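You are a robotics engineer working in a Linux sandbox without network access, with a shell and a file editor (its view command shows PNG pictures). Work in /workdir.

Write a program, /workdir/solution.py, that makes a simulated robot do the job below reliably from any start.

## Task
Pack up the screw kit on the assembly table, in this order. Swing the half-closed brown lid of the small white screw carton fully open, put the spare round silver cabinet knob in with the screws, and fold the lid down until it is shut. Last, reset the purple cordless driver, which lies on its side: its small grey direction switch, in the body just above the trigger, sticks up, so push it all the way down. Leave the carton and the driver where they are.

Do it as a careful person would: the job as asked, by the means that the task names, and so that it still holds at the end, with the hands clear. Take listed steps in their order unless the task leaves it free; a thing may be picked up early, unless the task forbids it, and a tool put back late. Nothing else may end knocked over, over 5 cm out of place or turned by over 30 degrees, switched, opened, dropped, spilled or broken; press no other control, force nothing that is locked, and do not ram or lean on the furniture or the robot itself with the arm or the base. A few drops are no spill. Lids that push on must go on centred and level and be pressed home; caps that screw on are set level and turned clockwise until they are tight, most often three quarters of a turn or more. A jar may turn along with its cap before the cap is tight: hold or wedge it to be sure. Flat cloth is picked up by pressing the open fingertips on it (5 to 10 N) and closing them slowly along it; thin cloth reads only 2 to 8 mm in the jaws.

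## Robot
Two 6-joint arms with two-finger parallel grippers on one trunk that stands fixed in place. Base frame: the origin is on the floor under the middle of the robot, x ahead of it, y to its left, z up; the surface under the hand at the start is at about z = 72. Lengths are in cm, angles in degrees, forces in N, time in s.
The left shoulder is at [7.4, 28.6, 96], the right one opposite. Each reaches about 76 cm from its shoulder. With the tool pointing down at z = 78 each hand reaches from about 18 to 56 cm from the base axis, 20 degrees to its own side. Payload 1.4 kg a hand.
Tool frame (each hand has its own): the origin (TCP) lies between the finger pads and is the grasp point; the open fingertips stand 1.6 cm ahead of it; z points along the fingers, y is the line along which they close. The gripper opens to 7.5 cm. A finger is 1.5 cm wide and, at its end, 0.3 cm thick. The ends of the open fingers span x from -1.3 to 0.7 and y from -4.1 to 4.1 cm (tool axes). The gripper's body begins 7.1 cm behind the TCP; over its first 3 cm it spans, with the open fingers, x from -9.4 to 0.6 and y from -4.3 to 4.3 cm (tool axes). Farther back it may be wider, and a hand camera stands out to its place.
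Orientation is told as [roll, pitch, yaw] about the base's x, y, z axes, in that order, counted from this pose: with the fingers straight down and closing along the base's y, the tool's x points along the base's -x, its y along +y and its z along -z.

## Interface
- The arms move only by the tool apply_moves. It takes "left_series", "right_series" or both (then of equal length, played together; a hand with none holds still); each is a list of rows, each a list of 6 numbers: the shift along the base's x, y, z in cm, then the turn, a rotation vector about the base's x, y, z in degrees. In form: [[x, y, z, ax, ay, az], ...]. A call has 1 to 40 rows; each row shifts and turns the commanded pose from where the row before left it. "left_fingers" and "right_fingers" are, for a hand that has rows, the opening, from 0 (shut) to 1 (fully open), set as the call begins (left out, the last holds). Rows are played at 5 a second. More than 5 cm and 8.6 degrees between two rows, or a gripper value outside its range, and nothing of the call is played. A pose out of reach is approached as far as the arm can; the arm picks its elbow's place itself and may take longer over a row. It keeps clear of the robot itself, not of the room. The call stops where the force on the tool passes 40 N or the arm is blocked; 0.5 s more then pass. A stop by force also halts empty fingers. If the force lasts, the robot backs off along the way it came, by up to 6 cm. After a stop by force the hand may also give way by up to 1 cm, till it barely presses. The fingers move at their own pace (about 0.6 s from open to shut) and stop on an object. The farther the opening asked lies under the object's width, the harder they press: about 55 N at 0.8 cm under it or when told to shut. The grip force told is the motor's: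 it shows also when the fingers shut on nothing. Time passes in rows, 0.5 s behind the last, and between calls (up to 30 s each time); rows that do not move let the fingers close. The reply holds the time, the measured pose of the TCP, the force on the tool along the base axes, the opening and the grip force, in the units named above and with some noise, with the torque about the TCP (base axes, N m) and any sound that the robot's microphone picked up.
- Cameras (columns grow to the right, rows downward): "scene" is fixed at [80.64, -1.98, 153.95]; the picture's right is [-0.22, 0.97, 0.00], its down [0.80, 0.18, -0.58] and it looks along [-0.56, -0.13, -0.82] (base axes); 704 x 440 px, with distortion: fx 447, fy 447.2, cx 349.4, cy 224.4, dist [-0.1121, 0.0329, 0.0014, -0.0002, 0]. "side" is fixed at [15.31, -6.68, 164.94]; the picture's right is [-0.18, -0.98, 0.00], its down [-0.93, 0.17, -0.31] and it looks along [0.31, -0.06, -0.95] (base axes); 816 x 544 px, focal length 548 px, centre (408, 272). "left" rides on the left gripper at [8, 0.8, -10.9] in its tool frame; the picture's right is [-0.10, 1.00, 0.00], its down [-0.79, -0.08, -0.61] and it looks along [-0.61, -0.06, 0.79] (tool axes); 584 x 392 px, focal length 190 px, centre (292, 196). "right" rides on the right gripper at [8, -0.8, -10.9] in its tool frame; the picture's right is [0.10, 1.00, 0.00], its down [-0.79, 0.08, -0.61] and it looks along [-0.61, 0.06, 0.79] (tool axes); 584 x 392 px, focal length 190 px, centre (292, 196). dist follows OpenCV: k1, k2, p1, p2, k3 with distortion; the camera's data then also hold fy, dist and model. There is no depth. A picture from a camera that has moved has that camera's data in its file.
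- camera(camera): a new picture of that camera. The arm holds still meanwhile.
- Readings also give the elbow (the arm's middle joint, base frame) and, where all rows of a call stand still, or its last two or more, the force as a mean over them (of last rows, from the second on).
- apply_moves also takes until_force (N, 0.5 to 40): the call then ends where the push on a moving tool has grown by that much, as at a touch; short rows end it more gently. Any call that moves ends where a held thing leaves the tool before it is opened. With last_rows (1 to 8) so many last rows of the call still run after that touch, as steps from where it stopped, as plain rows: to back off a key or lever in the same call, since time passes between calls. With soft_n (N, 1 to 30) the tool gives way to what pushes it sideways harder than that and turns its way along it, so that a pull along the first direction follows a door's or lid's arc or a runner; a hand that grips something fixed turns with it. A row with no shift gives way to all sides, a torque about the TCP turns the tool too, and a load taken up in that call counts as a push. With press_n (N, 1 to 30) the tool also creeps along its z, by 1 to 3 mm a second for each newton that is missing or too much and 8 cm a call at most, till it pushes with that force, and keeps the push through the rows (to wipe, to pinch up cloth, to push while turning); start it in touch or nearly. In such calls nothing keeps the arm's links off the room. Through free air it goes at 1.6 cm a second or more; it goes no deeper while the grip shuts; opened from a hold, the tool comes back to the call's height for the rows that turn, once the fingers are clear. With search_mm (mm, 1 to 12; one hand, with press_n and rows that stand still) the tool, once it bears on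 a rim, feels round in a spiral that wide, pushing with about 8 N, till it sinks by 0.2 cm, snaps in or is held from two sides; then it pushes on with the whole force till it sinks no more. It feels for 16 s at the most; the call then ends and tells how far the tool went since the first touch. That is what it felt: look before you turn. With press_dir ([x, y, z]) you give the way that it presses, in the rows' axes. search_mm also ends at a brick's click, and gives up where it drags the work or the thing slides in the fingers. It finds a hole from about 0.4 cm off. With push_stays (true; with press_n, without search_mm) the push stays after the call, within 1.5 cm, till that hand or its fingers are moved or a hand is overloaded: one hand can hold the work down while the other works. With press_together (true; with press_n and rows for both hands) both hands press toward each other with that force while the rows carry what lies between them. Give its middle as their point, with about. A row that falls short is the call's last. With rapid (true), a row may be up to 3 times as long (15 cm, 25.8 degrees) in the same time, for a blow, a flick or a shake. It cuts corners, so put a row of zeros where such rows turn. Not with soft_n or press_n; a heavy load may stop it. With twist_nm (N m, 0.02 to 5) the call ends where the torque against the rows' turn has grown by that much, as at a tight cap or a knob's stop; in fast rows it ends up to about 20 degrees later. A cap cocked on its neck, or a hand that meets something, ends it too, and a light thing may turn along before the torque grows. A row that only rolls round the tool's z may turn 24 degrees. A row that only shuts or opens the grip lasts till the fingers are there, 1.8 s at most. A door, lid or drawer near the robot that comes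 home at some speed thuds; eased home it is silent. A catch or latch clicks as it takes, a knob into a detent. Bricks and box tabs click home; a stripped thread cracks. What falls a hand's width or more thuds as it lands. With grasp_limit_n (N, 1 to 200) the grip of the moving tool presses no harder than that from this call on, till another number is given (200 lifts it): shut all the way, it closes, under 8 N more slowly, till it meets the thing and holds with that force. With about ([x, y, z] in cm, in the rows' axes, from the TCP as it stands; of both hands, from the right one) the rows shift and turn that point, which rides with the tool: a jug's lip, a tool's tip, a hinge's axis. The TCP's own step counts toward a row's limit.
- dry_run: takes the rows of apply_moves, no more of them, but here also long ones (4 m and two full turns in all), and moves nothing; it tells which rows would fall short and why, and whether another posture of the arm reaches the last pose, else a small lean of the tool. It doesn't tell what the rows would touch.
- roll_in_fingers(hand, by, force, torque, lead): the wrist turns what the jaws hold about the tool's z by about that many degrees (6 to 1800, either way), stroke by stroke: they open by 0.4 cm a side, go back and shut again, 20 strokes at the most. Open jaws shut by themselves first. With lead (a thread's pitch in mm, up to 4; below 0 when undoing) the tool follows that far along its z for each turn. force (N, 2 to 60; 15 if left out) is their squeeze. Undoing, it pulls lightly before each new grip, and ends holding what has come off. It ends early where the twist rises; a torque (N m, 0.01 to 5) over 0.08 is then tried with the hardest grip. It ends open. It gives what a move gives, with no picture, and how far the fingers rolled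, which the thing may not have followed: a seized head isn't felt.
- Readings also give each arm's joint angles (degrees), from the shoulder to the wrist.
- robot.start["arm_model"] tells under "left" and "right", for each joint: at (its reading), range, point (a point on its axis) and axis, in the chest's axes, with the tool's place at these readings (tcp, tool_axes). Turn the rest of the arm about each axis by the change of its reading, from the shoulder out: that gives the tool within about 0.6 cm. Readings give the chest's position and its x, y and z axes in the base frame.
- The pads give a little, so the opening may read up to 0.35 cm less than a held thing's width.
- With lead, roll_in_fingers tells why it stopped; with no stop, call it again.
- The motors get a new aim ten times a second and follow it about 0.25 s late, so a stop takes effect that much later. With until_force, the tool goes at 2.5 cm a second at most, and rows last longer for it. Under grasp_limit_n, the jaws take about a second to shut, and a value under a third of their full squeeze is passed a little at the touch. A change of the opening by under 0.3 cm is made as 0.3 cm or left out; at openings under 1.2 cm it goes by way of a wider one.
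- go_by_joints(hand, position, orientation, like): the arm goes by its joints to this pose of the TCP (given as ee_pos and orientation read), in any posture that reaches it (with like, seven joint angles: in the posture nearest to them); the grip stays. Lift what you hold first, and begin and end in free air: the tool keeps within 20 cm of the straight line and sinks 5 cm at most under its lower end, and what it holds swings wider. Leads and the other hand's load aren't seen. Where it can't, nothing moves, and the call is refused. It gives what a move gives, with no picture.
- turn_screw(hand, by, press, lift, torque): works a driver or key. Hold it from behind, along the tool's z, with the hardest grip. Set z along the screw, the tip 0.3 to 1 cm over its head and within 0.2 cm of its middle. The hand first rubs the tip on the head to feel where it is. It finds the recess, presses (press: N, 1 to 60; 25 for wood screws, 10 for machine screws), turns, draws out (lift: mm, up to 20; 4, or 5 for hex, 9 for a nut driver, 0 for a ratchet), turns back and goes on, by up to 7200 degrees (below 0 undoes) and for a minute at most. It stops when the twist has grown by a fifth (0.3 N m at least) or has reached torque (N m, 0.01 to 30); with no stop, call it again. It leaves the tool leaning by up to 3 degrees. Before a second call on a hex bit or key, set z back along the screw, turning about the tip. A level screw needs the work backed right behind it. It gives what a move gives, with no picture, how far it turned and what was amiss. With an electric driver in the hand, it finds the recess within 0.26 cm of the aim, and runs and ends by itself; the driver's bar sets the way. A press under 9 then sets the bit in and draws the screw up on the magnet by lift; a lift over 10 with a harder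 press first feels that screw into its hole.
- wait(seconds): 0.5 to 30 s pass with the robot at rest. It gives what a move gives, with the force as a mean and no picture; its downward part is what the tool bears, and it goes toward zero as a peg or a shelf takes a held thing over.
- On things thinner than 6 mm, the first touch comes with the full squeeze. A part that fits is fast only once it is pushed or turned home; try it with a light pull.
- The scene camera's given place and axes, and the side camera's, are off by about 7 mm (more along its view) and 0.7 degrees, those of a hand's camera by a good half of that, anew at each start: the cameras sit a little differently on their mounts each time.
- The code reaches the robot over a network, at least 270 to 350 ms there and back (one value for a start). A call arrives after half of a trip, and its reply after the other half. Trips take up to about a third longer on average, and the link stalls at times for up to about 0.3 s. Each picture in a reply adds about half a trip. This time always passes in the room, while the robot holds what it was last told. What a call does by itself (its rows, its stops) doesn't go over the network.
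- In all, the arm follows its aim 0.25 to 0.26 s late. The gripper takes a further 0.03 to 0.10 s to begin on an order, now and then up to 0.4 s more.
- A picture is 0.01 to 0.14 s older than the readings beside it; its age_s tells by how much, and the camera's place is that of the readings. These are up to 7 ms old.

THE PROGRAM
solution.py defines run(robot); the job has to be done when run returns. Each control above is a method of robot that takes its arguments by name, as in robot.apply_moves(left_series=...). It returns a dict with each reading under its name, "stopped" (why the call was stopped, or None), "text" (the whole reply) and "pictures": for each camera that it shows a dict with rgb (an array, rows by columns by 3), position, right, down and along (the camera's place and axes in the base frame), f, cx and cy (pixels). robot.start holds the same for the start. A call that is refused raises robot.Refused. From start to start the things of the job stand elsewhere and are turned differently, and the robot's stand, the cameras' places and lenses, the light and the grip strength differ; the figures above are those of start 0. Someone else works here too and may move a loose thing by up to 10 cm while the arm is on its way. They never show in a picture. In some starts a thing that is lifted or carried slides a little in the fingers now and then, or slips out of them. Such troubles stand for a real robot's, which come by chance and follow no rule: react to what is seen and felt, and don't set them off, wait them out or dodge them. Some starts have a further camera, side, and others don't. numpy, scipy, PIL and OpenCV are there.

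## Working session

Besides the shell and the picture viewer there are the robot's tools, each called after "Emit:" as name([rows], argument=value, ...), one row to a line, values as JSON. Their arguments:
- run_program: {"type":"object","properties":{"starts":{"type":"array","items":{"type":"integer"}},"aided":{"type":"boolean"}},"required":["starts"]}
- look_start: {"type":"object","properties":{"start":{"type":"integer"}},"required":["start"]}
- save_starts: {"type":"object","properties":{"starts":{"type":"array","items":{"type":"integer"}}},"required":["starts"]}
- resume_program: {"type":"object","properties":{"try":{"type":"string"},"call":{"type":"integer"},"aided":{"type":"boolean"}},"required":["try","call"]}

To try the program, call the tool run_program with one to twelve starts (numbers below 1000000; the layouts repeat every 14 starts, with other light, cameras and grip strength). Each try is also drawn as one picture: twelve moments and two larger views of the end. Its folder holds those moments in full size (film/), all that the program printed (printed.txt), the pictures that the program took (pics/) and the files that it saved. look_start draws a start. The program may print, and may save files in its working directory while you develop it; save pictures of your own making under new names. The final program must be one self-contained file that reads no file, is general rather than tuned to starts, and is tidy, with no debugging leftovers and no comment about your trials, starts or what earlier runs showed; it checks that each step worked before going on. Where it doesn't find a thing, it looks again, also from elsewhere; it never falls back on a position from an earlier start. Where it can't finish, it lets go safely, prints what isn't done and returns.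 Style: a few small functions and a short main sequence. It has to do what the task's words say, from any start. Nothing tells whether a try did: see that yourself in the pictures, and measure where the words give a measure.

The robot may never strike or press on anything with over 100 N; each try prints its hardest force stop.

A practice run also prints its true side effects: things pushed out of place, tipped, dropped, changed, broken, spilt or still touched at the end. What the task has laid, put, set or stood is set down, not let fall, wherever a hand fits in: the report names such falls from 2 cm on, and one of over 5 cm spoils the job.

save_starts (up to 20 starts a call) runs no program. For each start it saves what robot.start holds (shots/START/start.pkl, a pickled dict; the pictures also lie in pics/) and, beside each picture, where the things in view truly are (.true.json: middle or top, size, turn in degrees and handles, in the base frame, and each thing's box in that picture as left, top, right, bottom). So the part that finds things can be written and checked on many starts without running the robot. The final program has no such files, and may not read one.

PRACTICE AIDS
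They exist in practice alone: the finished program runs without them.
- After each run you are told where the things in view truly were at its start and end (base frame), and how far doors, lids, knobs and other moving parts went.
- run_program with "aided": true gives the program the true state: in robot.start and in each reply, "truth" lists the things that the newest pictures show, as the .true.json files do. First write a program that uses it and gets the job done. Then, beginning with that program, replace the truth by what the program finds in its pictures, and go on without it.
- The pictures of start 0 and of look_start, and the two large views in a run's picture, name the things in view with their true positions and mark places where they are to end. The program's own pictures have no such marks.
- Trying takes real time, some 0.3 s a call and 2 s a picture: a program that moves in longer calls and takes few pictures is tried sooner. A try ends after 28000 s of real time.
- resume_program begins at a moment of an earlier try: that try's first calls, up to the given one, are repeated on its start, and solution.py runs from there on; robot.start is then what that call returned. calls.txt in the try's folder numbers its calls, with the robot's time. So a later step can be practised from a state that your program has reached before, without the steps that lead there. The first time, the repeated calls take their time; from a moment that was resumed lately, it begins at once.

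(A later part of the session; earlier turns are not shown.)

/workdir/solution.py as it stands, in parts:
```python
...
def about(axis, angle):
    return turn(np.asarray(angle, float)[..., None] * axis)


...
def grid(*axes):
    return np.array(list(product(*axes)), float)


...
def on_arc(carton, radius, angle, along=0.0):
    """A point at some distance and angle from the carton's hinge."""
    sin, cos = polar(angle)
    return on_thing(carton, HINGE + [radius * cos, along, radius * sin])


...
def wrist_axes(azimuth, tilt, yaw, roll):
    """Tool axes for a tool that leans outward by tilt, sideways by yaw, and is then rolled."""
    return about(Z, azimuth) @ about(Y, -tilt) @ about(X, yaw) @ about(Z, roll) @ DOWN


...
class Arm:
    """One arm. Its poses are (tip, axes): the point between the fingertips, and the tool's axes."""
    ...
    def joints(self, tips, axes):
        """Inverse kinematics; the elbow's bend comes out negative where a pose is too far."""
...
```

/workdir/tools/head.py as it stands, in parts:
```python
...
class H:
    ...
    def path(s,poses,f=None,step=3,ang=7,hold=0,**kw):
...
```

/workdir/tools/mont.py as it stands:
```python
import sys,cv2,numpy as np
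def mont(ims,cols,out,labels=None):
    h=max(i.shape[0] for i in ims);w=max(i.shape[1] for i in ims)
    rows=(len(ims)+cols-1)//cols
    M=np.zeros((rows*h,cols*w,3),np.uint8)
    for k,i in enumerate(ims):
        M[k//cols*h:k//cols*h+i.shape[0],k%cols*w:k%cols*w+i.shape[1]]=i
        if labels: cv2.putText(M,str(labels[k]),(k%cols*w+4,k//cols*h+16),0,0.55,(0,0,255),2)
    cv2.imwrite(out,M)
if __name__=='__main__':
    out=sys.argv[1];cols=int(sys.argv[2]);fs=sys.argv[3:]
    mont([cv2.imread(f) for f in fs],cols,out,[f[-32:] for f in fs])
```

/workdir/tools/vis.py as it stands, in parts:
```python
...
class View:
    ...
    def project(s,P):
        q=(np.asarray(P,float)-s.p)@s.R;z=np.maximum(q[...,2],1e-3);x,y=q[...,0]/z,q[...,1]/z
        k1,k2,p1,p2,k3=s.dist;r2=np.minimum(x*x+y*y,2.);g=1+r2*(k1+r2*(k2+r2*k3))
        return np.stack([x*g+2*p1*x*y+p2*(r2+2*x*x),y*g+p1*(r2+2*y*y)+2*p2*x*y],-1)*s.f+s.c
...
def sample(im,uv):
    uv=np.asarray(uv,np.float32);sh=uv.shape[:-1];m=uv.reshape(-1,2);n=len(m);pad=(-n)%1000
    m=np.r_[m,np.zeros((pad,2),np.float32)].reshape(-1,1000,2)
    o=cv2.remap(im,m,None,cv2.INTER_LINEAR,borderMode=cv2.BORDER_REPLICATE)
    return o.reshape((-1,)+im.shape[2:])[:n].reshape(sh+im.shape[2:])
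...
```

Emit:
run_program(starts=[0], aided=true)

```text
start 0: the program ran to its end; ended at 145 s after 101 calls; force stops 0; side effects: none; picture: runs/006_start0/film.png
truly, at the start (base frame, cm): carton lid middle [37.1, -11.3, 83.1], turned to 39.8 degrees (shut 0.0, open 170.0); cabinet knob middle [54.2, -2.0, 73.3], turned 173.0 degrees; open screw carton middle [37.0, -10.5, 75.7], turned -84.0 degrees; cordless driver direction switch middle [62.2, -16.0, 75.5], slid to 0.8 (shut 0.0, open 0.8); carcass screw middle [32.7, -11.9, 72.8], turned -77.0 degrees; carcass screw middle [37.3, -11.8, 72.8], turned -86.0 degrees; carcass screw middle [34.8, -9.8, 72.8], turned -78.0 degrees; carcass screw middle [39.0, -9.4, 72.8], turned -82.0 degrees; carcass screw middle [41.1, -8.7, 72.8], turned -78.0 degrees; battery pack middle [59.0, -29.8, 75.7], turned -18.0 degrees; cordless driver middle [63.4, -19.2, 75.2], turned -18.0 degrees; cordless driver trigger middle [64.4, -18.4, 75.1], slid to -0.0 (shut 0.0, open 0.8); battery release button middle [64.5, -31.8, 75.7], turned to -0.0 degrees (shut 0.0, open 10.0)
truly, at the end (base frame, cm): carton lid middle [37.3, -9.8, 79.6], turned to -0.0 degrees (shut 0.0, open 170.0); cabinet knob middle [36.7, -8.4, 73.7], turned 133.0 degrees; open screw carton middle [37.4, -10.3, 75.7], turned -86.0 degrees; cordless driver direction switch middle [62.2, -16.1, 74.7], slid to 0.03 (shut 0.0, open 0.8); cordless driver middle [63.4, -19.2, 75.2], turned -18.0 degrees; cordless driver trigger middle [64.4, -18.4, 75.1], slid to -0.0 (shut 0.0, open 0.8); battery pack middle [59.0, -29.8, 75.7], turned -18.0 degrees; cordless driver chuck middle [74.5, -16.5, 74.9], turned to -0.0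 degrees (shut 0.0, open 360.0); battery release button middle [64.5, -31.8, 75.7], turned to -0.0 degrees (shut 0.0, open 10.0); carcass screw middle [41.4, -8.7, 72.8], turned -79.0 degrees; carcass screw middle [39.2, -9.4, 72.8], turned -84.0 degrees; carcass screw middle [37.9, -11.8, 72.8], turned -97.0 degrees; carcass screw middle [34.8, -9.8, 72.8], turned -79.0 degrees; driver bit middle [72.5, 12.5, 72.3], turned 138.0 degrees; tape measure middle [75.9, 21.1, 73.7], turned 130.0 degrees
truly, parts that move: carton lid turns from 0 (shut) to 170 (open) degrees: 39.8 at the start, -0 to 170 on the way, -0 at the end; cordless driver direction switch slides from 0 (shut) to 8 (open) mm: 8 at the start, 0.3 to 8 on the way, 0.3 at the end; cordless driver trigger slides from 0 (shut) to 8 (open) mm: -0 at the start, -0 to -0 on the way, -0 at the end; battery release button turns from 0 (shut) to 10 (open) degrees: -0 at the start, -0 to -0 on the way, -0 at the end; cordless driver chuck turns from 0 (shut) to 360 (open) degrees: -0 at the start, -0 to -0 on the way, -0 at the end
id 128.4 [37.3, -10.3, 75.8] -86.0 0 knob [36.7, -8.4, 73.8] 0 sw 0.8 err [ 0.15 -0.35  0.52] F [-5.  -7.3  1. ] gap 0.06 
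> released lid 128.4 [37.4, -10.3, 75.7] -86.0 0 knob [36.7, -8.4, 73.7] 0 sw 0.8 err [ 0.32 -0.88 -0.38] F [ 4.3  3.7 -0.2] gap 2.35 
> behind lid 128.4 [37.4, -10.3, 75.7] -86.0 0 knob [36.7, -8.4, 73.7] 0 sw 0.8 err [-0.22 -0.82 -0.52] F [-6.  -0.7 -0.6] gap 0.0 
> 90 lid 95.1 [37.4, -10.3, 75.7] -86.0 0 knob [36.7, -8.4, 73.7] 0 sw 0.8 err [-0.03 -1.01 -1.03] F [-0.8 -1.  -1.9] gap 0.0 
> 30 lid 32.4 [37.4, -10.3, 75.7] -86.0 0 knob [36.7, -8.4, 73.7] 0 sw 0.8 err [ 0.45 -0.91 -0.13] F [-2.4 -2.4  2.7] gap 0.0 
> 10 lid 10.7 [37.4, -10.3, 75.7] -86.0 0 knob [36.7, -8.4, 73.7] 0 sw 0.8 err [ 0.46 -0.78 -0.12] F [-1.2 -0.5  2.1] gap 0.0 
> 5 lid 5.2 [37.4, -10.3, 75.7] -86.0 0 knob [36.7, -8.4, 73.7] 0 sw 0.8 err [ 0.46 -0.88 -0.09] F [ 0.9 -1.2  2.5] gap 0.0 
> 1 lid -0.0 [37.4, -10.3, 75.7] -86.0 0 knob [36.7, -8.4, 73.7] 0 sw 0.8 err [ 0.46 -0.88 -0.21] F [-0.1 -0.5  2.1] gap 0.0 
> -3 lid -0.0 [37.4, -10.3, 75.7] -86.0 0 knob [36.7, -8.4, 73.7] 0 sw 0.8 err [ 0.45 -0.87  0.31] F [-0.5 -1.2  6. ] gap 0.0 
> -7 lid -0.0 [37.4, -10.3, 75.7] -86.0 0 knob [36.7, -8.4, 73.7] 0 sw 0.8 err [ 0.45 -0.81  0.85] F [-1.6 -2.3  9. ] gap 0.0 
> free lid -0.0 [37.4, -10.3, 75.7] -86.0 0 knob [36.7, -8.4, 73.7] 0 sw 0.8 err [ 0.11 -1.05 -1.22] F [ 0.2 -0.4 -2.5] gap 0.0 
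> wait lid -0.0 [37.4, -10.3, 75.7] -86.0 0 knob [36.7, -8.4, 73.7] 0 sw 0.8 
> 1.5 lid -0.0 [37.4, -10.3, 75.7] -86.0 0 knob [36.7, -8.4, 73.7] 0 sw 0.8 err [ 0.35 -0.67  0.28] F [0.9 0.  1.2] gap 0.0 
> 0.5 lid -0.0 [37.4, -10.3, 75.7] -86.0 0 knob [36.7, -8.4, 73.7] 0 sw 0.8 err [ 0.47 -0.69  0.3 ] F [-1.4  0.9  1.8] gap 0.0 
> 0 lid -0.0 [37.4, -10.3, 75.7] -86.0 0 knob [36.7, -8.4, 73.7] 0 sw 0.8 err [ 0.51 -0.7   0.22] F [0.4 0.1 1.3] gap 0.0 
> -0.5 lid -0.0 [37.4, -10.3, 75.7] -86.0 0 knob [36.7, -8.4, 73.7] 0 sw 0.8 err [ 0.46 -0.73  0.32] F [-0.3 -0.9  1.6] gap 0.0 
> -1 lid -0.0 [37.4, -10.3, 75.7] -86.0 0 knob [36.7, -8.4, 73.7] 0 sw 0.73 err [ 0.53 -0.7   0.39] F [0.2 0.2 2.5] gap 0.0 
> -1.5 lid -0.0 [37.4, -10.3, 75.7] -86.0 0 knob [36.7, -8.4, 73.7] 0 sw 0.55 err [ 0.65 -0.66  0.69] F [-0.8  0.3  3.4] gap 0.0 
> -2 lid -0.0 [37.4, -10.3, 75.7] -86.0 0 knob [36.7, -8.4, 73.7] 0 sw 0.16 err [ 0.7  -0.67  0.77] F [-1.3 -0.7  2.8] gap 0.0 
> end lid -0.0 [37.4, -10.3, 75.7] -86.0 0 knob [36.7, -8.4, 73.7] 0 sw 0.03 err [-0.11 -0.74 -1.6 ] F [ 0.3  0.9 -2.1] gap 0.0
```

```bash
cd /workdir; head -32 runs/006_start0/printed.txt | cut -c1-170
```

```text
> start lid 39.8 [37.0, -10.5, 75.7] -84.0 0 knob [54.2, -2.0, 73.3] 0 sw 0.8 err [-0.04  0.11  0.51] F [-0.8 -0.2  1.7] gap 0.0 
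> 45 lid 54.5 [37.2, -10.9, 75.7] -84.0 0 knob [54.2, -2.0, 73.3] 0 sw 0.8 err [ 0.07  0.37 -0.35] F [ 2.1  4.5 -1.2] gap 0.0 
> 95 lid 94.2 [37.2, -11.2, 75.7] -83.0 0 knob [54.2, -2.0, 73.3] 0 sw 0.8 err [-0.03  0.09 -0.26] F [4.2 4.  0.5] gap 0.0 
> 145 lid 140.4 [37.2, -11.2, 75.7] -83.0 0 knob [54.2, -2.0, 73.3] 0 sw 0.8 err [ 0.06  0.1  -0.  ] F [1.6 0.7 0.5] gap 0.0 
> 165 lid 159.7 [37.2, -11.2, 75.7] -83.0 0 knob [54.2, -2.0, 73.3] 0 sw 0.8 err [0.25 0.02 0.5 ] F [-0.1  1.3  2. ] gap 0.0 
> 170 lid 165.3 [37.2, -11.2, 75.7] -83.0 0 knob [54.2, -2.0, 73.3] 0 sw 0.8 err [ 0.24 -0.01  0.51] F [-0.5  0.5  1.7] gap 0.0 
> 174 lid 169.5 [37.2, -11.2, 75.7] -83.0 0 knob [54.2, -2.0, 73.3] 0 sw 0.8 err [0.31 0.03 0.58] F [-0.3  0.8  3.6] gap 0.0 
> free lid 169.7 [37.2, -11.2, 75.7] -83.0 0 knob [54.2, -2.0, 73.3] 0 sw 0.8 err [-0.18 -0.28 -0.44] F [-0.2 -1.3 -3.3] gap 0.0 
> wait lid 169.7 [37.2, -11.2, 75.7] -83.0 0 knob [54.2, -2.0, 73.3] 0 sw 0.8 
> grip lid 169.7 [37.2, -11.2, 75.7] -83.0 0 knob [54.2, -2.0, 73.4] 0 sw 0.8 err [ 0.33 -0.14  0.58] F [-2.  -0.5  0.7] gap 1.68 
> lift lid 169.7 [37.2, -11.2, 75.7] -83.0 0 knob [53.6, -2.3, 81.3] 1 sw 0.8 err [-0.14 -0.42 -1.36] F [ 4.4  3.7 -2.3] gap 1.68 
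> in lid 169.7 [37.2, -11.2, 75.7] -83.0 0 knob [35.3, -10.1, 74.6] 16 sw 0.8 err [0.35 0.19 0.61] F [-2.8 -2.2  2.2] gap 1.68 
> placed lid 169.7 [37.2, -11.2, 75.7] -83.0 0 knob [36.5, -9.4, 74.1] 14 sw 0.8 err [-0.21 -0.24 -0.48] F [ 0.3 -0.3 -1.6] gap 3.97 
[ 0.19057233 -0.15192208 -0.96984631]
> pinched lid 170.0 [37.4, -10.4, 75.7] -85.0 0 knob [36.7, -8.5, 73.7] 0 sw 0.8 err [ 0.06 -0.1   0.26] F [-2.6 -1.8  0.3] gap 0.06 
> raised lid 128.4 [37.3, -10.3, 75.8] -86.0 0 knob [36.7, -8.4, 73.8] 0 sw 0.8 err [ 0.15 -0.35  0.52] F [-5.  -7.3  1. ] gap 0.06 
> released lid 128.4 [37.4, -10.3, 75.7] -86.0 0 knob [36.7, -8.4, 73.7] 0 sw 0.8 err [ 0.32 -0.88 -0.38] F [ 4.3  3.7 -0.2] gap 2.35 
> behind lid 128.4 [37.4, -10.3, 75.7] -86.0 0 knob [36.7, -8.4, 73.7] 0 sw 0.8 err [-0.22 -0.82 -0.52] F [-6.  -0.7 -0.6] gap 0.0 
> 90 lid 95.1 [37.4, -10.3, 75.7] -86.0 0 knob [36.7, -8.4, 73.7] 0 sw 0.8 err [-0.03 -1.01 -1.03] F [-0.8 -1.  -1.9] gap 0.0 
> 30 lid 32.4 [37.4, -10.3, 75.7] -86.0 0 knob [36.7, -8.4, 73.7] 0 sw 0.8 err [ 0.45 -0.91 -0.13] F [-2.4 -2.4  2.7] gap 0.0 
> 10 lid 10.7 [37.4, -10.3, 75.7] -86.0 0 knob [36.7, -8.4, 73.7] 0 sw 0.8 err [ 0.46 -0.78 -0.12] F [-1.2 -0.5  2.1] gap 0.0 
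> 5 lid 5.2 [37.4, -10.3, 75.7] -86.0 0 knob [36.7, -8.4, 73.7] 0 sw 0.8 err [ 0.46 -0.88 -0.09] F [ 0.9 -1.2  2.5] gap 0.0 
> 1 lid -0.0 [37.4, -10.3, 75.7] -86.0 0 knob [36.7, -8.4, 73.7] 0 sw 0.8 err [ 0.46 -0.88 -0.21] F [-0.1 -0.5  2.1] gap 0.0 
> -3 lid -0.0 [37.4, -10.3, 75.7] -86.0 0 knob [36.7, -8.4, 73.7] 0 sw 0.8 err [ 0.45 -0.87  0.31] F [-0.5 -1.2  6. ] gap 0.0 
> -7 lid -0.0 [37.4, -10.3, 75.7] -86.0 0 knob [36.7, -8.4, 73.7] 0 sw 0.8 err [ 0.45 -0.81  0.85] F [-1.6 -2.3  9. ] gap 0.0 
> free lid -0.0 [37.4, -10.3, 75.7] -86.0 0 knob [36.7, -8.4, 73.7] 0 sw 0.8 err [ 0.11 -1.05 -1.22] F [ 0.2 -0.4 -2.5] gap 0.0 
> wait lid -0.0 [37.4, -10.3, 75.7] -86.0 0 knob [36.7, -8.4, 73.7] 0 sw 0.8 
> 1.5 lid -0.0 [37.4, -10.3, 75.7] -86.0 0 knob [36.7, -8.4, 73.7] 0 sw 0.8 err [ 0.35 -0.67  0.28] F [0.9 0.  1.2] gap 0.0 
> 0.5 lid -0.0 [37.4, -10.3, 75.7] -86.0 0 knob [36.7, -8.4, 73.7] 0 sw 0.8 err [ 0.47 -0.69  0.3 ] F [-1.4  0.9  1.8] gap 0.0 
> 0 lid -0.0 [37.4, -10.3, 75.7] -86.0 0 knob [36.7, -8.4, 73.7] 0 sw 0.8 err [ 0.51 -0.7   0.22] F [0.4 0.1 1.3] gap 0.0 
> -0.5 lid -0.0 [37.4, -10.3, 75.7] -86.0 0 knob [36.7, -8.4, 73.7] 0 sw 0.8 err [ 0.46 -0.73  0.32] F [-0.3 -0.9  1.6] gap 0.0 
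> -1 lid -0.0 [37.4, -10.3, 75.7] -86.0 0 knob [36.7, -8.4, 73.7] 0 sw 0.73 err [ 0.53 -0.7   0.39] F [0.2 0.2 2.5] gap 0.0 
```

```bash
cd /workdir; cat > /tmp/t.py <<'E'
import sys;sys.path.insert(0,'.');sys.path.insert(0,'tools')
from solution import *
from mont import mont
class Rb: pass
r=Rb();r.start=pickle.load(open('shots/0/start.pkl','rb'));a=Arm(r,'right')
C=np.array([37,-10.5,96,0]);cy=about(Z,96)@Y
p,A=on_arc(C,10.2,122),about(cy,55)@wrist_axes(6,10,0,0)
for k in(0,3,4):print(a.joints(p-k*A[:,2],A).round(0))
L=pickle.load(open('runs/006_start0/log.pkl','rb'))
I=[(i,r['pictures']['right']['rgb'][...,::-1]) for i,r in enumerate(L) if 'right' in r['pictures'] and i]
print(len(I))
sel=[0,1,2,4,5,6,8,9,10,12,14,15,16,21,22]
mont([I[k][1][20:320,100:480] for k in sel],5,'view/a.png',[I[k][0] for k in sel])
E
python3 /tmp/t.py
```

```text
[ 38.  43.  69.  94. -51. -39.]
[ 41.  45.  63. 102. -50. -44.]
[ 42.  45.  61. 105. -49. -45.]
24
```

View /workdir/view/a.png

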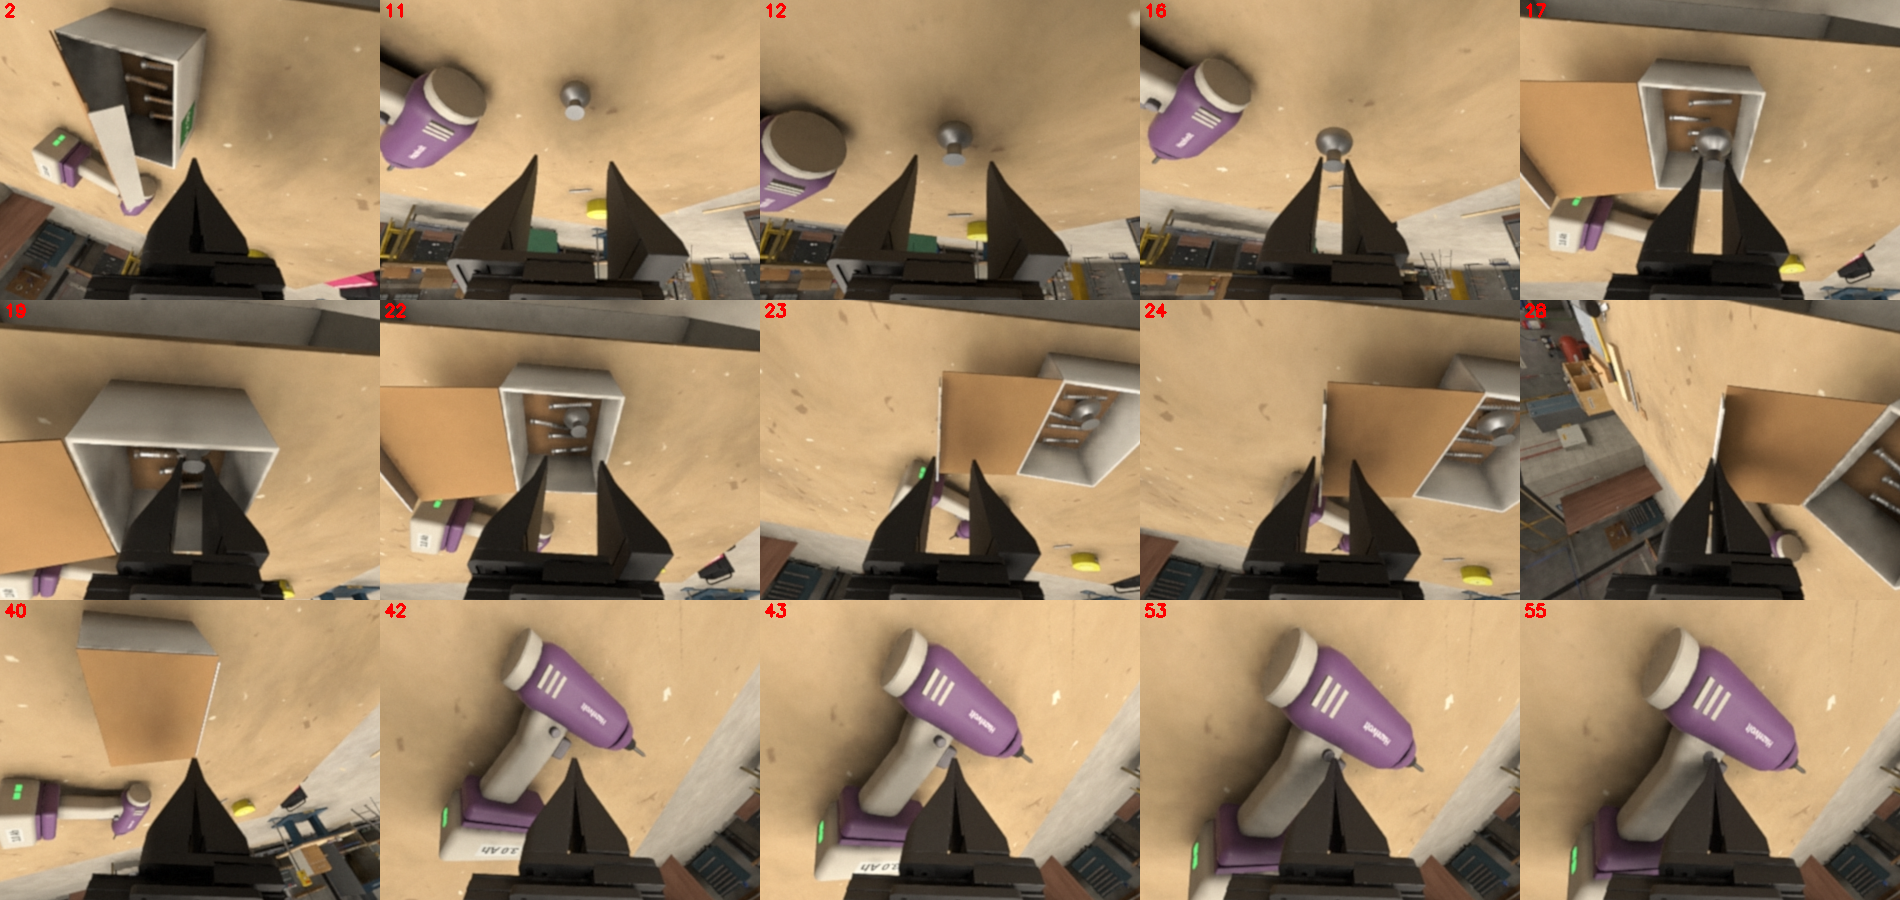

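```bash
cd /workdir; cat > /tmp/t.py <<'E'
import sys;sys.path.insert(0,'.');sys.path.insert(0,'tools')
from solution import *
from vis import View,sample
from mont import mont
class Rb: pass
def feats(rgb):
    l=np.log(cv2.GaussianBlur(rgb.astype('f4'),(0,0),.7)+6);return np.dstack([l[...,0]-l[...,2],(l[...,0]+l[...,2])/2-l[...,1],l.mean(2)])
G=grid(range(36,76,2),range(-34,26,2),[72])
def ref(p):
    v=View(p);uv=v.project(G);h,w=v.rgb.shape[:2];ok=(uv>0).all(1)&(uv<[w,h]).all(1);s=sample(feats(v.rgb),uv[ok]);s=s[s[:,0]>.15];return np.median(s[s[:,2]>np.median(s[:,2])-.3],0)
ims=[]
for n in range(20):
    r=Rb();r.start=pickle.load(open(f'shots/{n}/start.pkl','rb'));out=f'{n}'
    for h in('left','right'):
        a=Arm(r,h);tip,A=a.pose;p=r.start['pictures'][h];v=View(p)
        e=(v.p-tip)@A
        uv=v.project(tip+np.array([[.7,-3.87,0],[.7,3.87,0]])@A.T)
        g=v.rgb.max(2);ap=[]
        for u in uv:
            x0,y0=int(u[0])-14,int(u[1])-14;m=g[y0:y0+34,x0:x0+29]<85;lab,_=ndimage.label(m);k=np.bincount(lab[-1][lab[-1]>0]).argmax();yy,xx=np.nonzero(lab==k);ap.append(np.array([xx[yy==yy.min()].mean()+x0,yy.min()+y0])-u)
        out+=f' {h[0]} {e.round(1)} {np.round(ap).astype(int).tolist()} ref {ref(p).round(2)}'
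    if n<12:print(out,ref(r.start['pictures']['scene']).round(2))
L=pickle.load(open('runs/006_start0/log.pkl','rb'))
print([ref(r['pictures']['right']).round(2).tolist() for r in L if 'right' in r['pictures']][:14])
def show(p,rf=None):
    f=feats(p['rgb'])-(ref(p) if rf is None else rf);w=f[...,0]
    return cv2.resize(np.dstack([np.clip(-w/.35,0,1),np.clip(abs(f[...,1])/.5,0,1),np.clip(w/.35,0,1)])*255,(584,380)).astype('uint8')
rf=ref(L[0]['pictures']['right'])
S=lambda n,c:pickle.load(open(f'shots/{n}/start.pkl','rb'))['pictures'][c]
mont([show(L[i]['pictures']['right'],rf) for i in(2,12,23,43)]+[show(S(n,c)) for n,c in((6,'scene'),(5,'scene'),(7,'scene'),(3,'left'),(5,'side'))],3,'view/a.png')
E
python3 /tmp/t.py
```

```text
0 l [  8.    0.7 -12.5] [[7, -10], [13, 2]] ref [ 0.49 -0.06  5.15] r [  8.   -0.7 -12.5] [[2, 9], [2, 8]] ref [ 0.47 -0.06  5.23] [ 0.43 -0.05  5.14]
1 l [  8.1   0.8 -12.5] [[3, -3], [5, 0]] ref [ 0.36 -0.06  5.17] r [  8.   -0.9 -12.5] [[-4, 3], [-2, 2]] ref [ 0.33 -0.07  5.26] [ 0.32 -0.06  5.22]
2 l [  8.    0.9 -12.5] [[6, -15], [-1, 0]] ref [ 0.37 -0.06  5.22] r [  8.   -0.9 -12.6] [[2, 6], [2, 6]] ref [ 0.51 -0.05  5.28] [ 0.42 -0.06  5.26]
3 l [  8.1   0.7 -12.6] [[-6, -2], [-3, -2]] ref [ 0.3  -0.06  5.3 ] r [  7.9  -0.8 -12.5] [[-1, 1], [8, 3]] ref [ 0.3  -0.05  5.22] [ 0.29 -0.05  5.3 ]
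4 l [  8.    0.8 -12.6] [[4, -14], [2, 4]] ref [ 0.35 -0.05  5.2 ] r [  8.1  -0.8 -12.5] [[2, 3], [7, -11]] ref [ 0.36 -0.04  5.04] [ 0.39 -0.03  5.23]
5 l [  7.9   0.7 -12.5] [[-1, 1], [2, 1]] ref [ 0.26 -0.03  5.11] r [  8.   -0.7 -12.5] [[2, 3], [0, -3]] ref [ 0.3  -0.04  5.22] [ 0.34 -0.04  5.08]
6 l [  8.    0.7 -12.5] [[-4, 0], [3, -1]] ref [ 0.42 -0.05  5.12] r [  7.9  -0.8 -12.5] [[-6, 5], [1, 5]] ref [ 0.32 -0.04  5.32] [ 0.25 -0.08  5.19]
7 l [  7.9   0.8 -12.5] [[-2, 0], [3, 4]] ref [ 0.39 -0.05  5.24] r [  8.1  -0.8 -12.5] [[-1, -1], [-4, -1]] ref [ 0.42 -0.05  5.24] [ 0.35 -0.04  5.22]
8 l [  8.    0.8 -12.5] [[-5, 3], [-2, 4]] ref [ 0.35 -0.07  5.08] r [  8.   -0.9 -12.5] [[-4, -1], [-7, 0]] ref [ 0.3  -0.08  5.28] [ 0.38 -0.06  5.27]
9 l [  8.    0.7 -12.5] [[-4, 8], [-2, 7]] ref [ 0.38 -0.05  5.12] r [  8.   -0.8 -12.5] [[-3, 6], [4, 7]] ref [ 0.31 -0.05  5.21] [ 0.3  -0.05  5.28]
10 l [  7.9   0.7 -12.5] [[-3, -2], [0, -1]] ref [ 0.41 -0.04  5.13] r [  8.   -0.7 -12.5] [[-1, 2], [-1, 1]] ref [ 0.36 -0.05  5.15] [ 0.36 -0.04  5.26]
11 l [  8.    0.8 -12.5] [[-2, 6], [-7, 7]] ref [ 0.45 -0.05  5.2 ] r [  8.1  -0.8 -12.5] [[-4, -3], [0, -3]] ref [ 0.49 -0.07  5.06] [ 0.45 -0.05  5.18]
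[[0.4699999988079071, -0.05999999865889549, 5.230000019073486], [0.4699999988079071, -0.05999999865889549, 5.199999809265137], [0.4699999988079071, -0.05999999865889549, 5.199999809265137], [0.4699999988079071, -0.05999999865889549, 5.059999942779541], [0.4699999988079071, -0.05999999865889549, 5.239999771118164], [0.4699999988079071, -0.05999999865889549, 5.150000095367432], [0.47999998927116394, -0.05999999865889549, 5.099999904632568], [0.47999998927116394, -0.05999999865889549, 5.099999904632568], [0.47999998927116394, -0.05999999865889549, 5.070000171661377], [0.4699999988079071, -0.05999999865889549, 5.119999885559082], [0.4699999988079071, -0.05999999865889549, 5.150000095367432], [0.4699999988079071, -0.05999999865889549, 5.099999904632568], [0.4699999988079071, -0.05999999865889549, 5.21999979019165], [0.4699999988079071, -0.05999999865889549, 5.050000190734863]]
```

View /workdir/view/a.png

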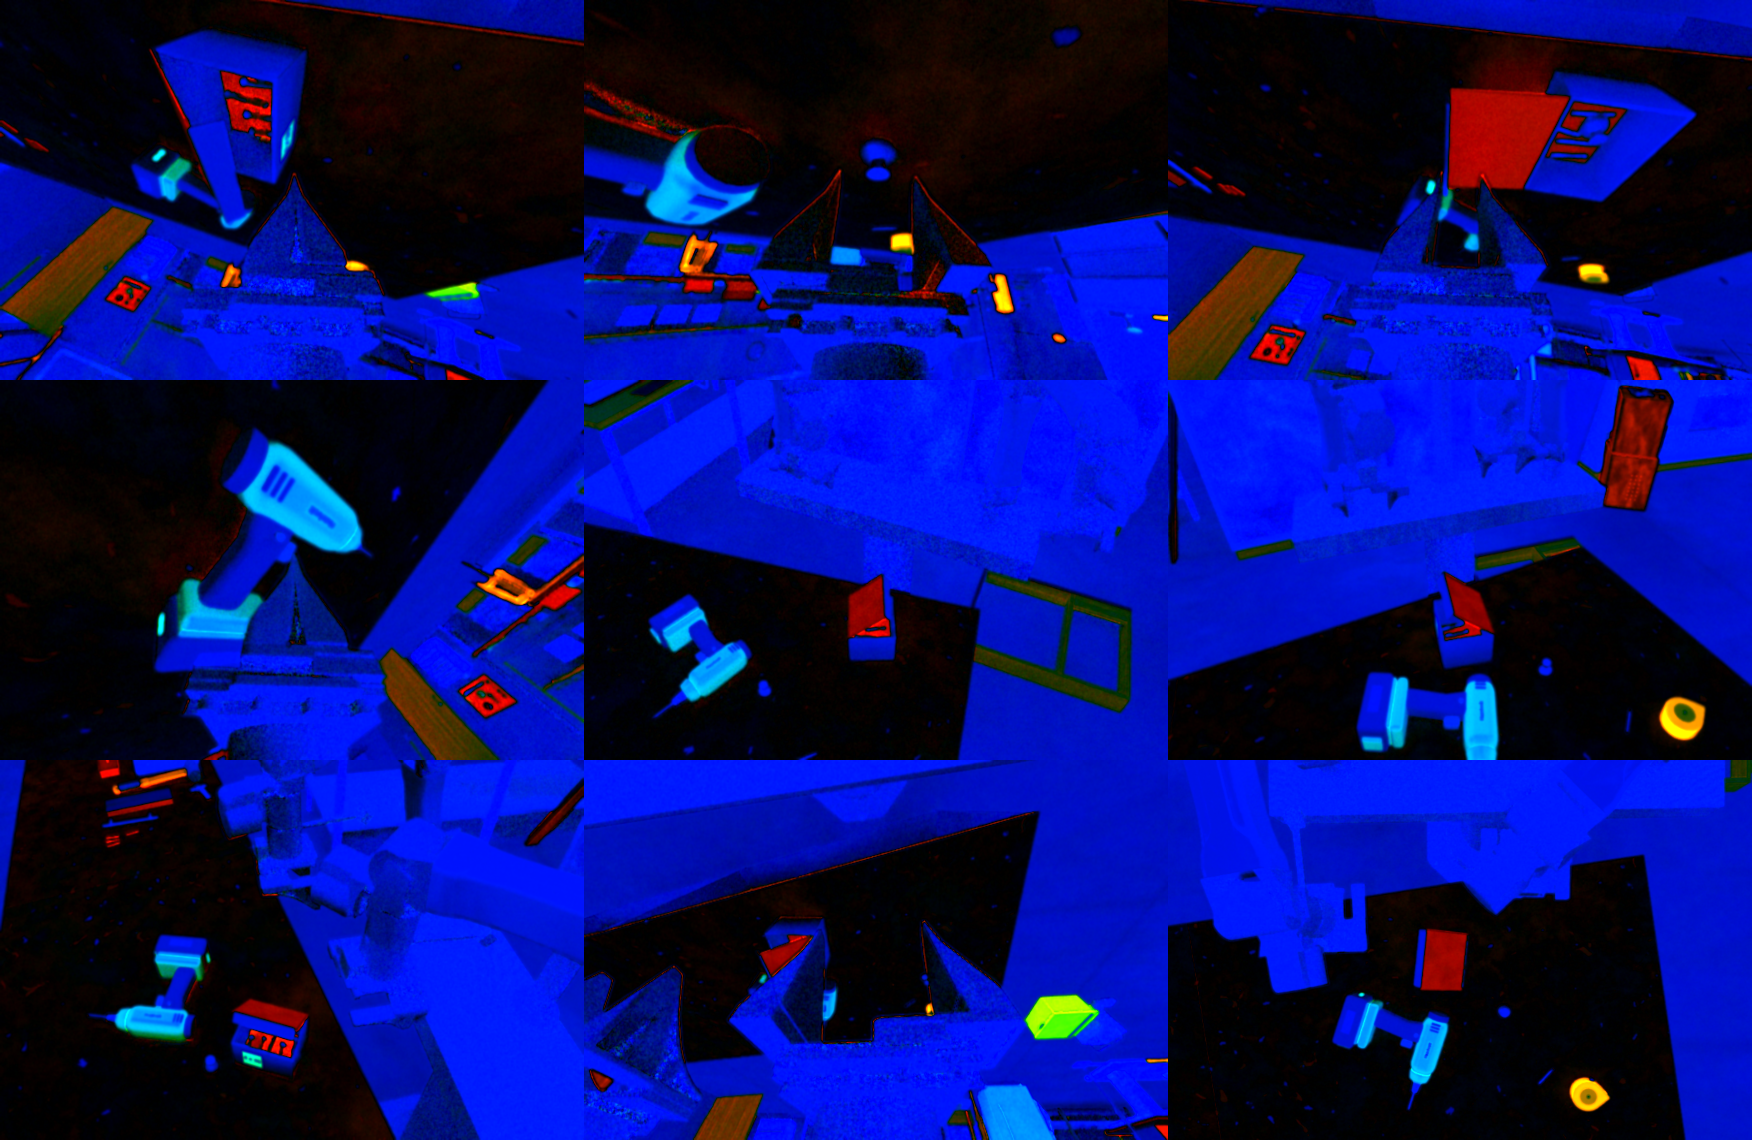

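```bash
cd /workdir; ls; ls src tools runs shots; cat src/a_geom.py src/b_model.py
```

```text
pics
runs
shots
solution.py
src
start0
tools
view
runs:
002_start0
003_start0
004_start0
005_start0
006_start0

shots:
0
1
10
11
12
13
14
15
16
17
18
19
2
3
4
5
6
7
8
9

src:
a_geom.py
b_model.py
c_arm.py
t_dbg.py

tools:
crop.py
grid.py
head.py
kin.py
mont.py
summ.py
vis.py
"""Pack up the screw kit: open the carton, put the knob in, shut the lid, reset the driver's switch.

Lengths are in cm and angles in degrees. Things are modelled as convex parts, which serve both to
find them in the pictures and to keep the hands clear of them.
"""
import copy
from collections import namedtuple
from itertools import product

import cv2
import numpy as np
from scipy import ndimage
from scipy.optimize import least_squares
from scipy.spatial import ConvexHull
from scipy.spatial.transform import Rotation

TABLE = 72.0
X, Y, Z = np.eye(3)
DOWN = np.diag([-1.0, 1.0, -1.0])


class Trouble(Exception):
    """A step cannot go on as planned."""


def turn(vector):
    """Rotation matrices of rotation vectors."""
    vector = np.asarray(vector, float)
    matrices = Rotation.from_rotvec(vector.reshape(-1, 3), degrees=True).as_matrix()
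    return matrices.reshape(vector.shape + (3,))


def about(axis, angle):
    return turn(np.asarray(angle, float)[..., None] * axis)


def polar(angle):
    """The sine and the cosine of an angle."""
    return np.sin(np.radians(angle)), np.cos(np.radians(angle))


def norm(vectors):
    return np.linalg.norm(vectors, axis=-1)


def grid(*axes):
    return np.array(list(product(*axes)), float)


# ---------------------------------------------------------------- shapes

class Part:
    """A convex solid of one colour."""

    def __init__(self, name, colour, corners):
        self.name, self.colour, self.corners = name, colour, np.asarray(corners, float)
        self.planes = np.unique(ConvexHull(self.corners).equations.round(4), axis=0)

    def placed(self, rotation, shift):
        part = copy.copy(self)
        normals = self.planes[:, :3] @ rotation.T
        part.corners = self.corners @ rotation.T + shift
        part.planes = np.c_[normals, self.planes[:, 3] - normals @ shift]
        return part

    def distance(self, points):
        return (points @ self.planes[:, :3].T + self.planes[:, 3]).max(-1)


def lathe(axis, centre, *profile):
    """Corners of a round solid from its (place along the axis, radius) pairs."""
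    across = np.roll(axis, 1)
    ring = about(axis, np.arange(0, 360, 18)) @ across
    return np.concatenate([np.add(centre, at * axis + radius * ring) for at, radius in profile])


HINGE = np.array([-5.0, 0.0, 7.6])
LID_OPEN = 170.0
FLAP_RADIUS = 10.2
BOX = [Part("wall", "white", grid((4.85, 5), (-6, 6), (0, 7.5))),
       Part("wall", "white", grid((-5, -4.85), (-6, 6), (0, 7.5))),
       Part("wall", "white", grid((-5, 5), (5.85, 6), (0, 7.5))),
       Part("wall", "white", grid((-5, 5), (-6, -5.85), (0, 7.5))),
       Part("floor", "dark", grid((-4.85, 4.85), (-5.85, 5.85), (0, 0.2)))]
LID = [Part("lid", "brown", grid((0, 10.1), (-6, 6), (-0.05, 0.05))),
       Part("flap", "white", grid((10.1, 10.2), (-5.7, 5.7), (-2, 0)))]
KNOB = [Part("knob", "steel", lathe(Z, (0, 0, 0), (0, 1.3), (0.4, 1.6), (0.8, 1.5), (1.4, 0.6))),
        Part("knob", "steel", lathe(Z, (0, 0, 0), (1.4, 0.55), (2.4, 0.55))),
        Part("knob", "steel", lathe(Z, (0, 0, 0), (2.4, 0.9), (2.7, 0.9)))]
DRIVER = [Part("motor", "purple", lathe(X, (0, 3.65, 2.85), (-4.7, 2.3), (-3.5, 2.7), (5.5, 2.7), (9.8, 1.8))),
          Part("cap", "white", lathe(X, (0, 3.65, 2.85), (-6.1, 2.3), (-4.7, 2.3))),
          Part("chuck", "dark", lathe(X, (0, 3.65, 2.85), (9.8, 1.1), (12.5, 0.8))),
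          Part("handle", "white", grid((-2.8, 1.2), (-9.3, 1.1), (1.5, 4.8))),
          Part("trigger", "steel", grid((1.5, 3.0), (-2.4, 0.1), (2.3, 4.0))),
          Part("foot", "purple", grid((-4.2, 6.2), (-11.8, -9.3), (0.4, 6.7))),
          Part("battery", "white", grid((-4.2, 7.0), (-16.3, -11.8), (0.1, 7.3)))]
FURNITURE = [Part("table", None, grid((0, 150), (-150, 150), (0, TABLE))),
             Part("chest", None, grid((-10, 16), (-45, 45), (0, 88)))]


def stand(parts, pose):
    """The parts of a thing that stands on the table at pose = (x, y, yaw, ...)."""
    rotation, shift = about(Z, pose[2]), np.array([pose[0], pose[1], TABLE])
    return [part.placed(rotation, shift) for part in parts]


def carton_parts(pose):
    """The carton at pose = (x, y, yaw, lid angle); its x runs from the hinge to the front."""
    swing = about(Y, -pose[3])
    return stand(BOX + [part.placed(swing, HINGE) for part in LID], pose)


def on_thing(pose, points):
    """Base coordinates of points given in a thing's own frame."""
    return np.asarray(points, float) @ about(Z, pose[2]).T + [pose[0], pose[1], TABLE]


def on_arc(carton, radius, angle, along=0.0):
    """A point at some distance and angle from the carton's hinge."""
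    sin, cos = polar(angle)
    return on_thing(carton, HINGE + [radius * cos, along, radius * sin])
```

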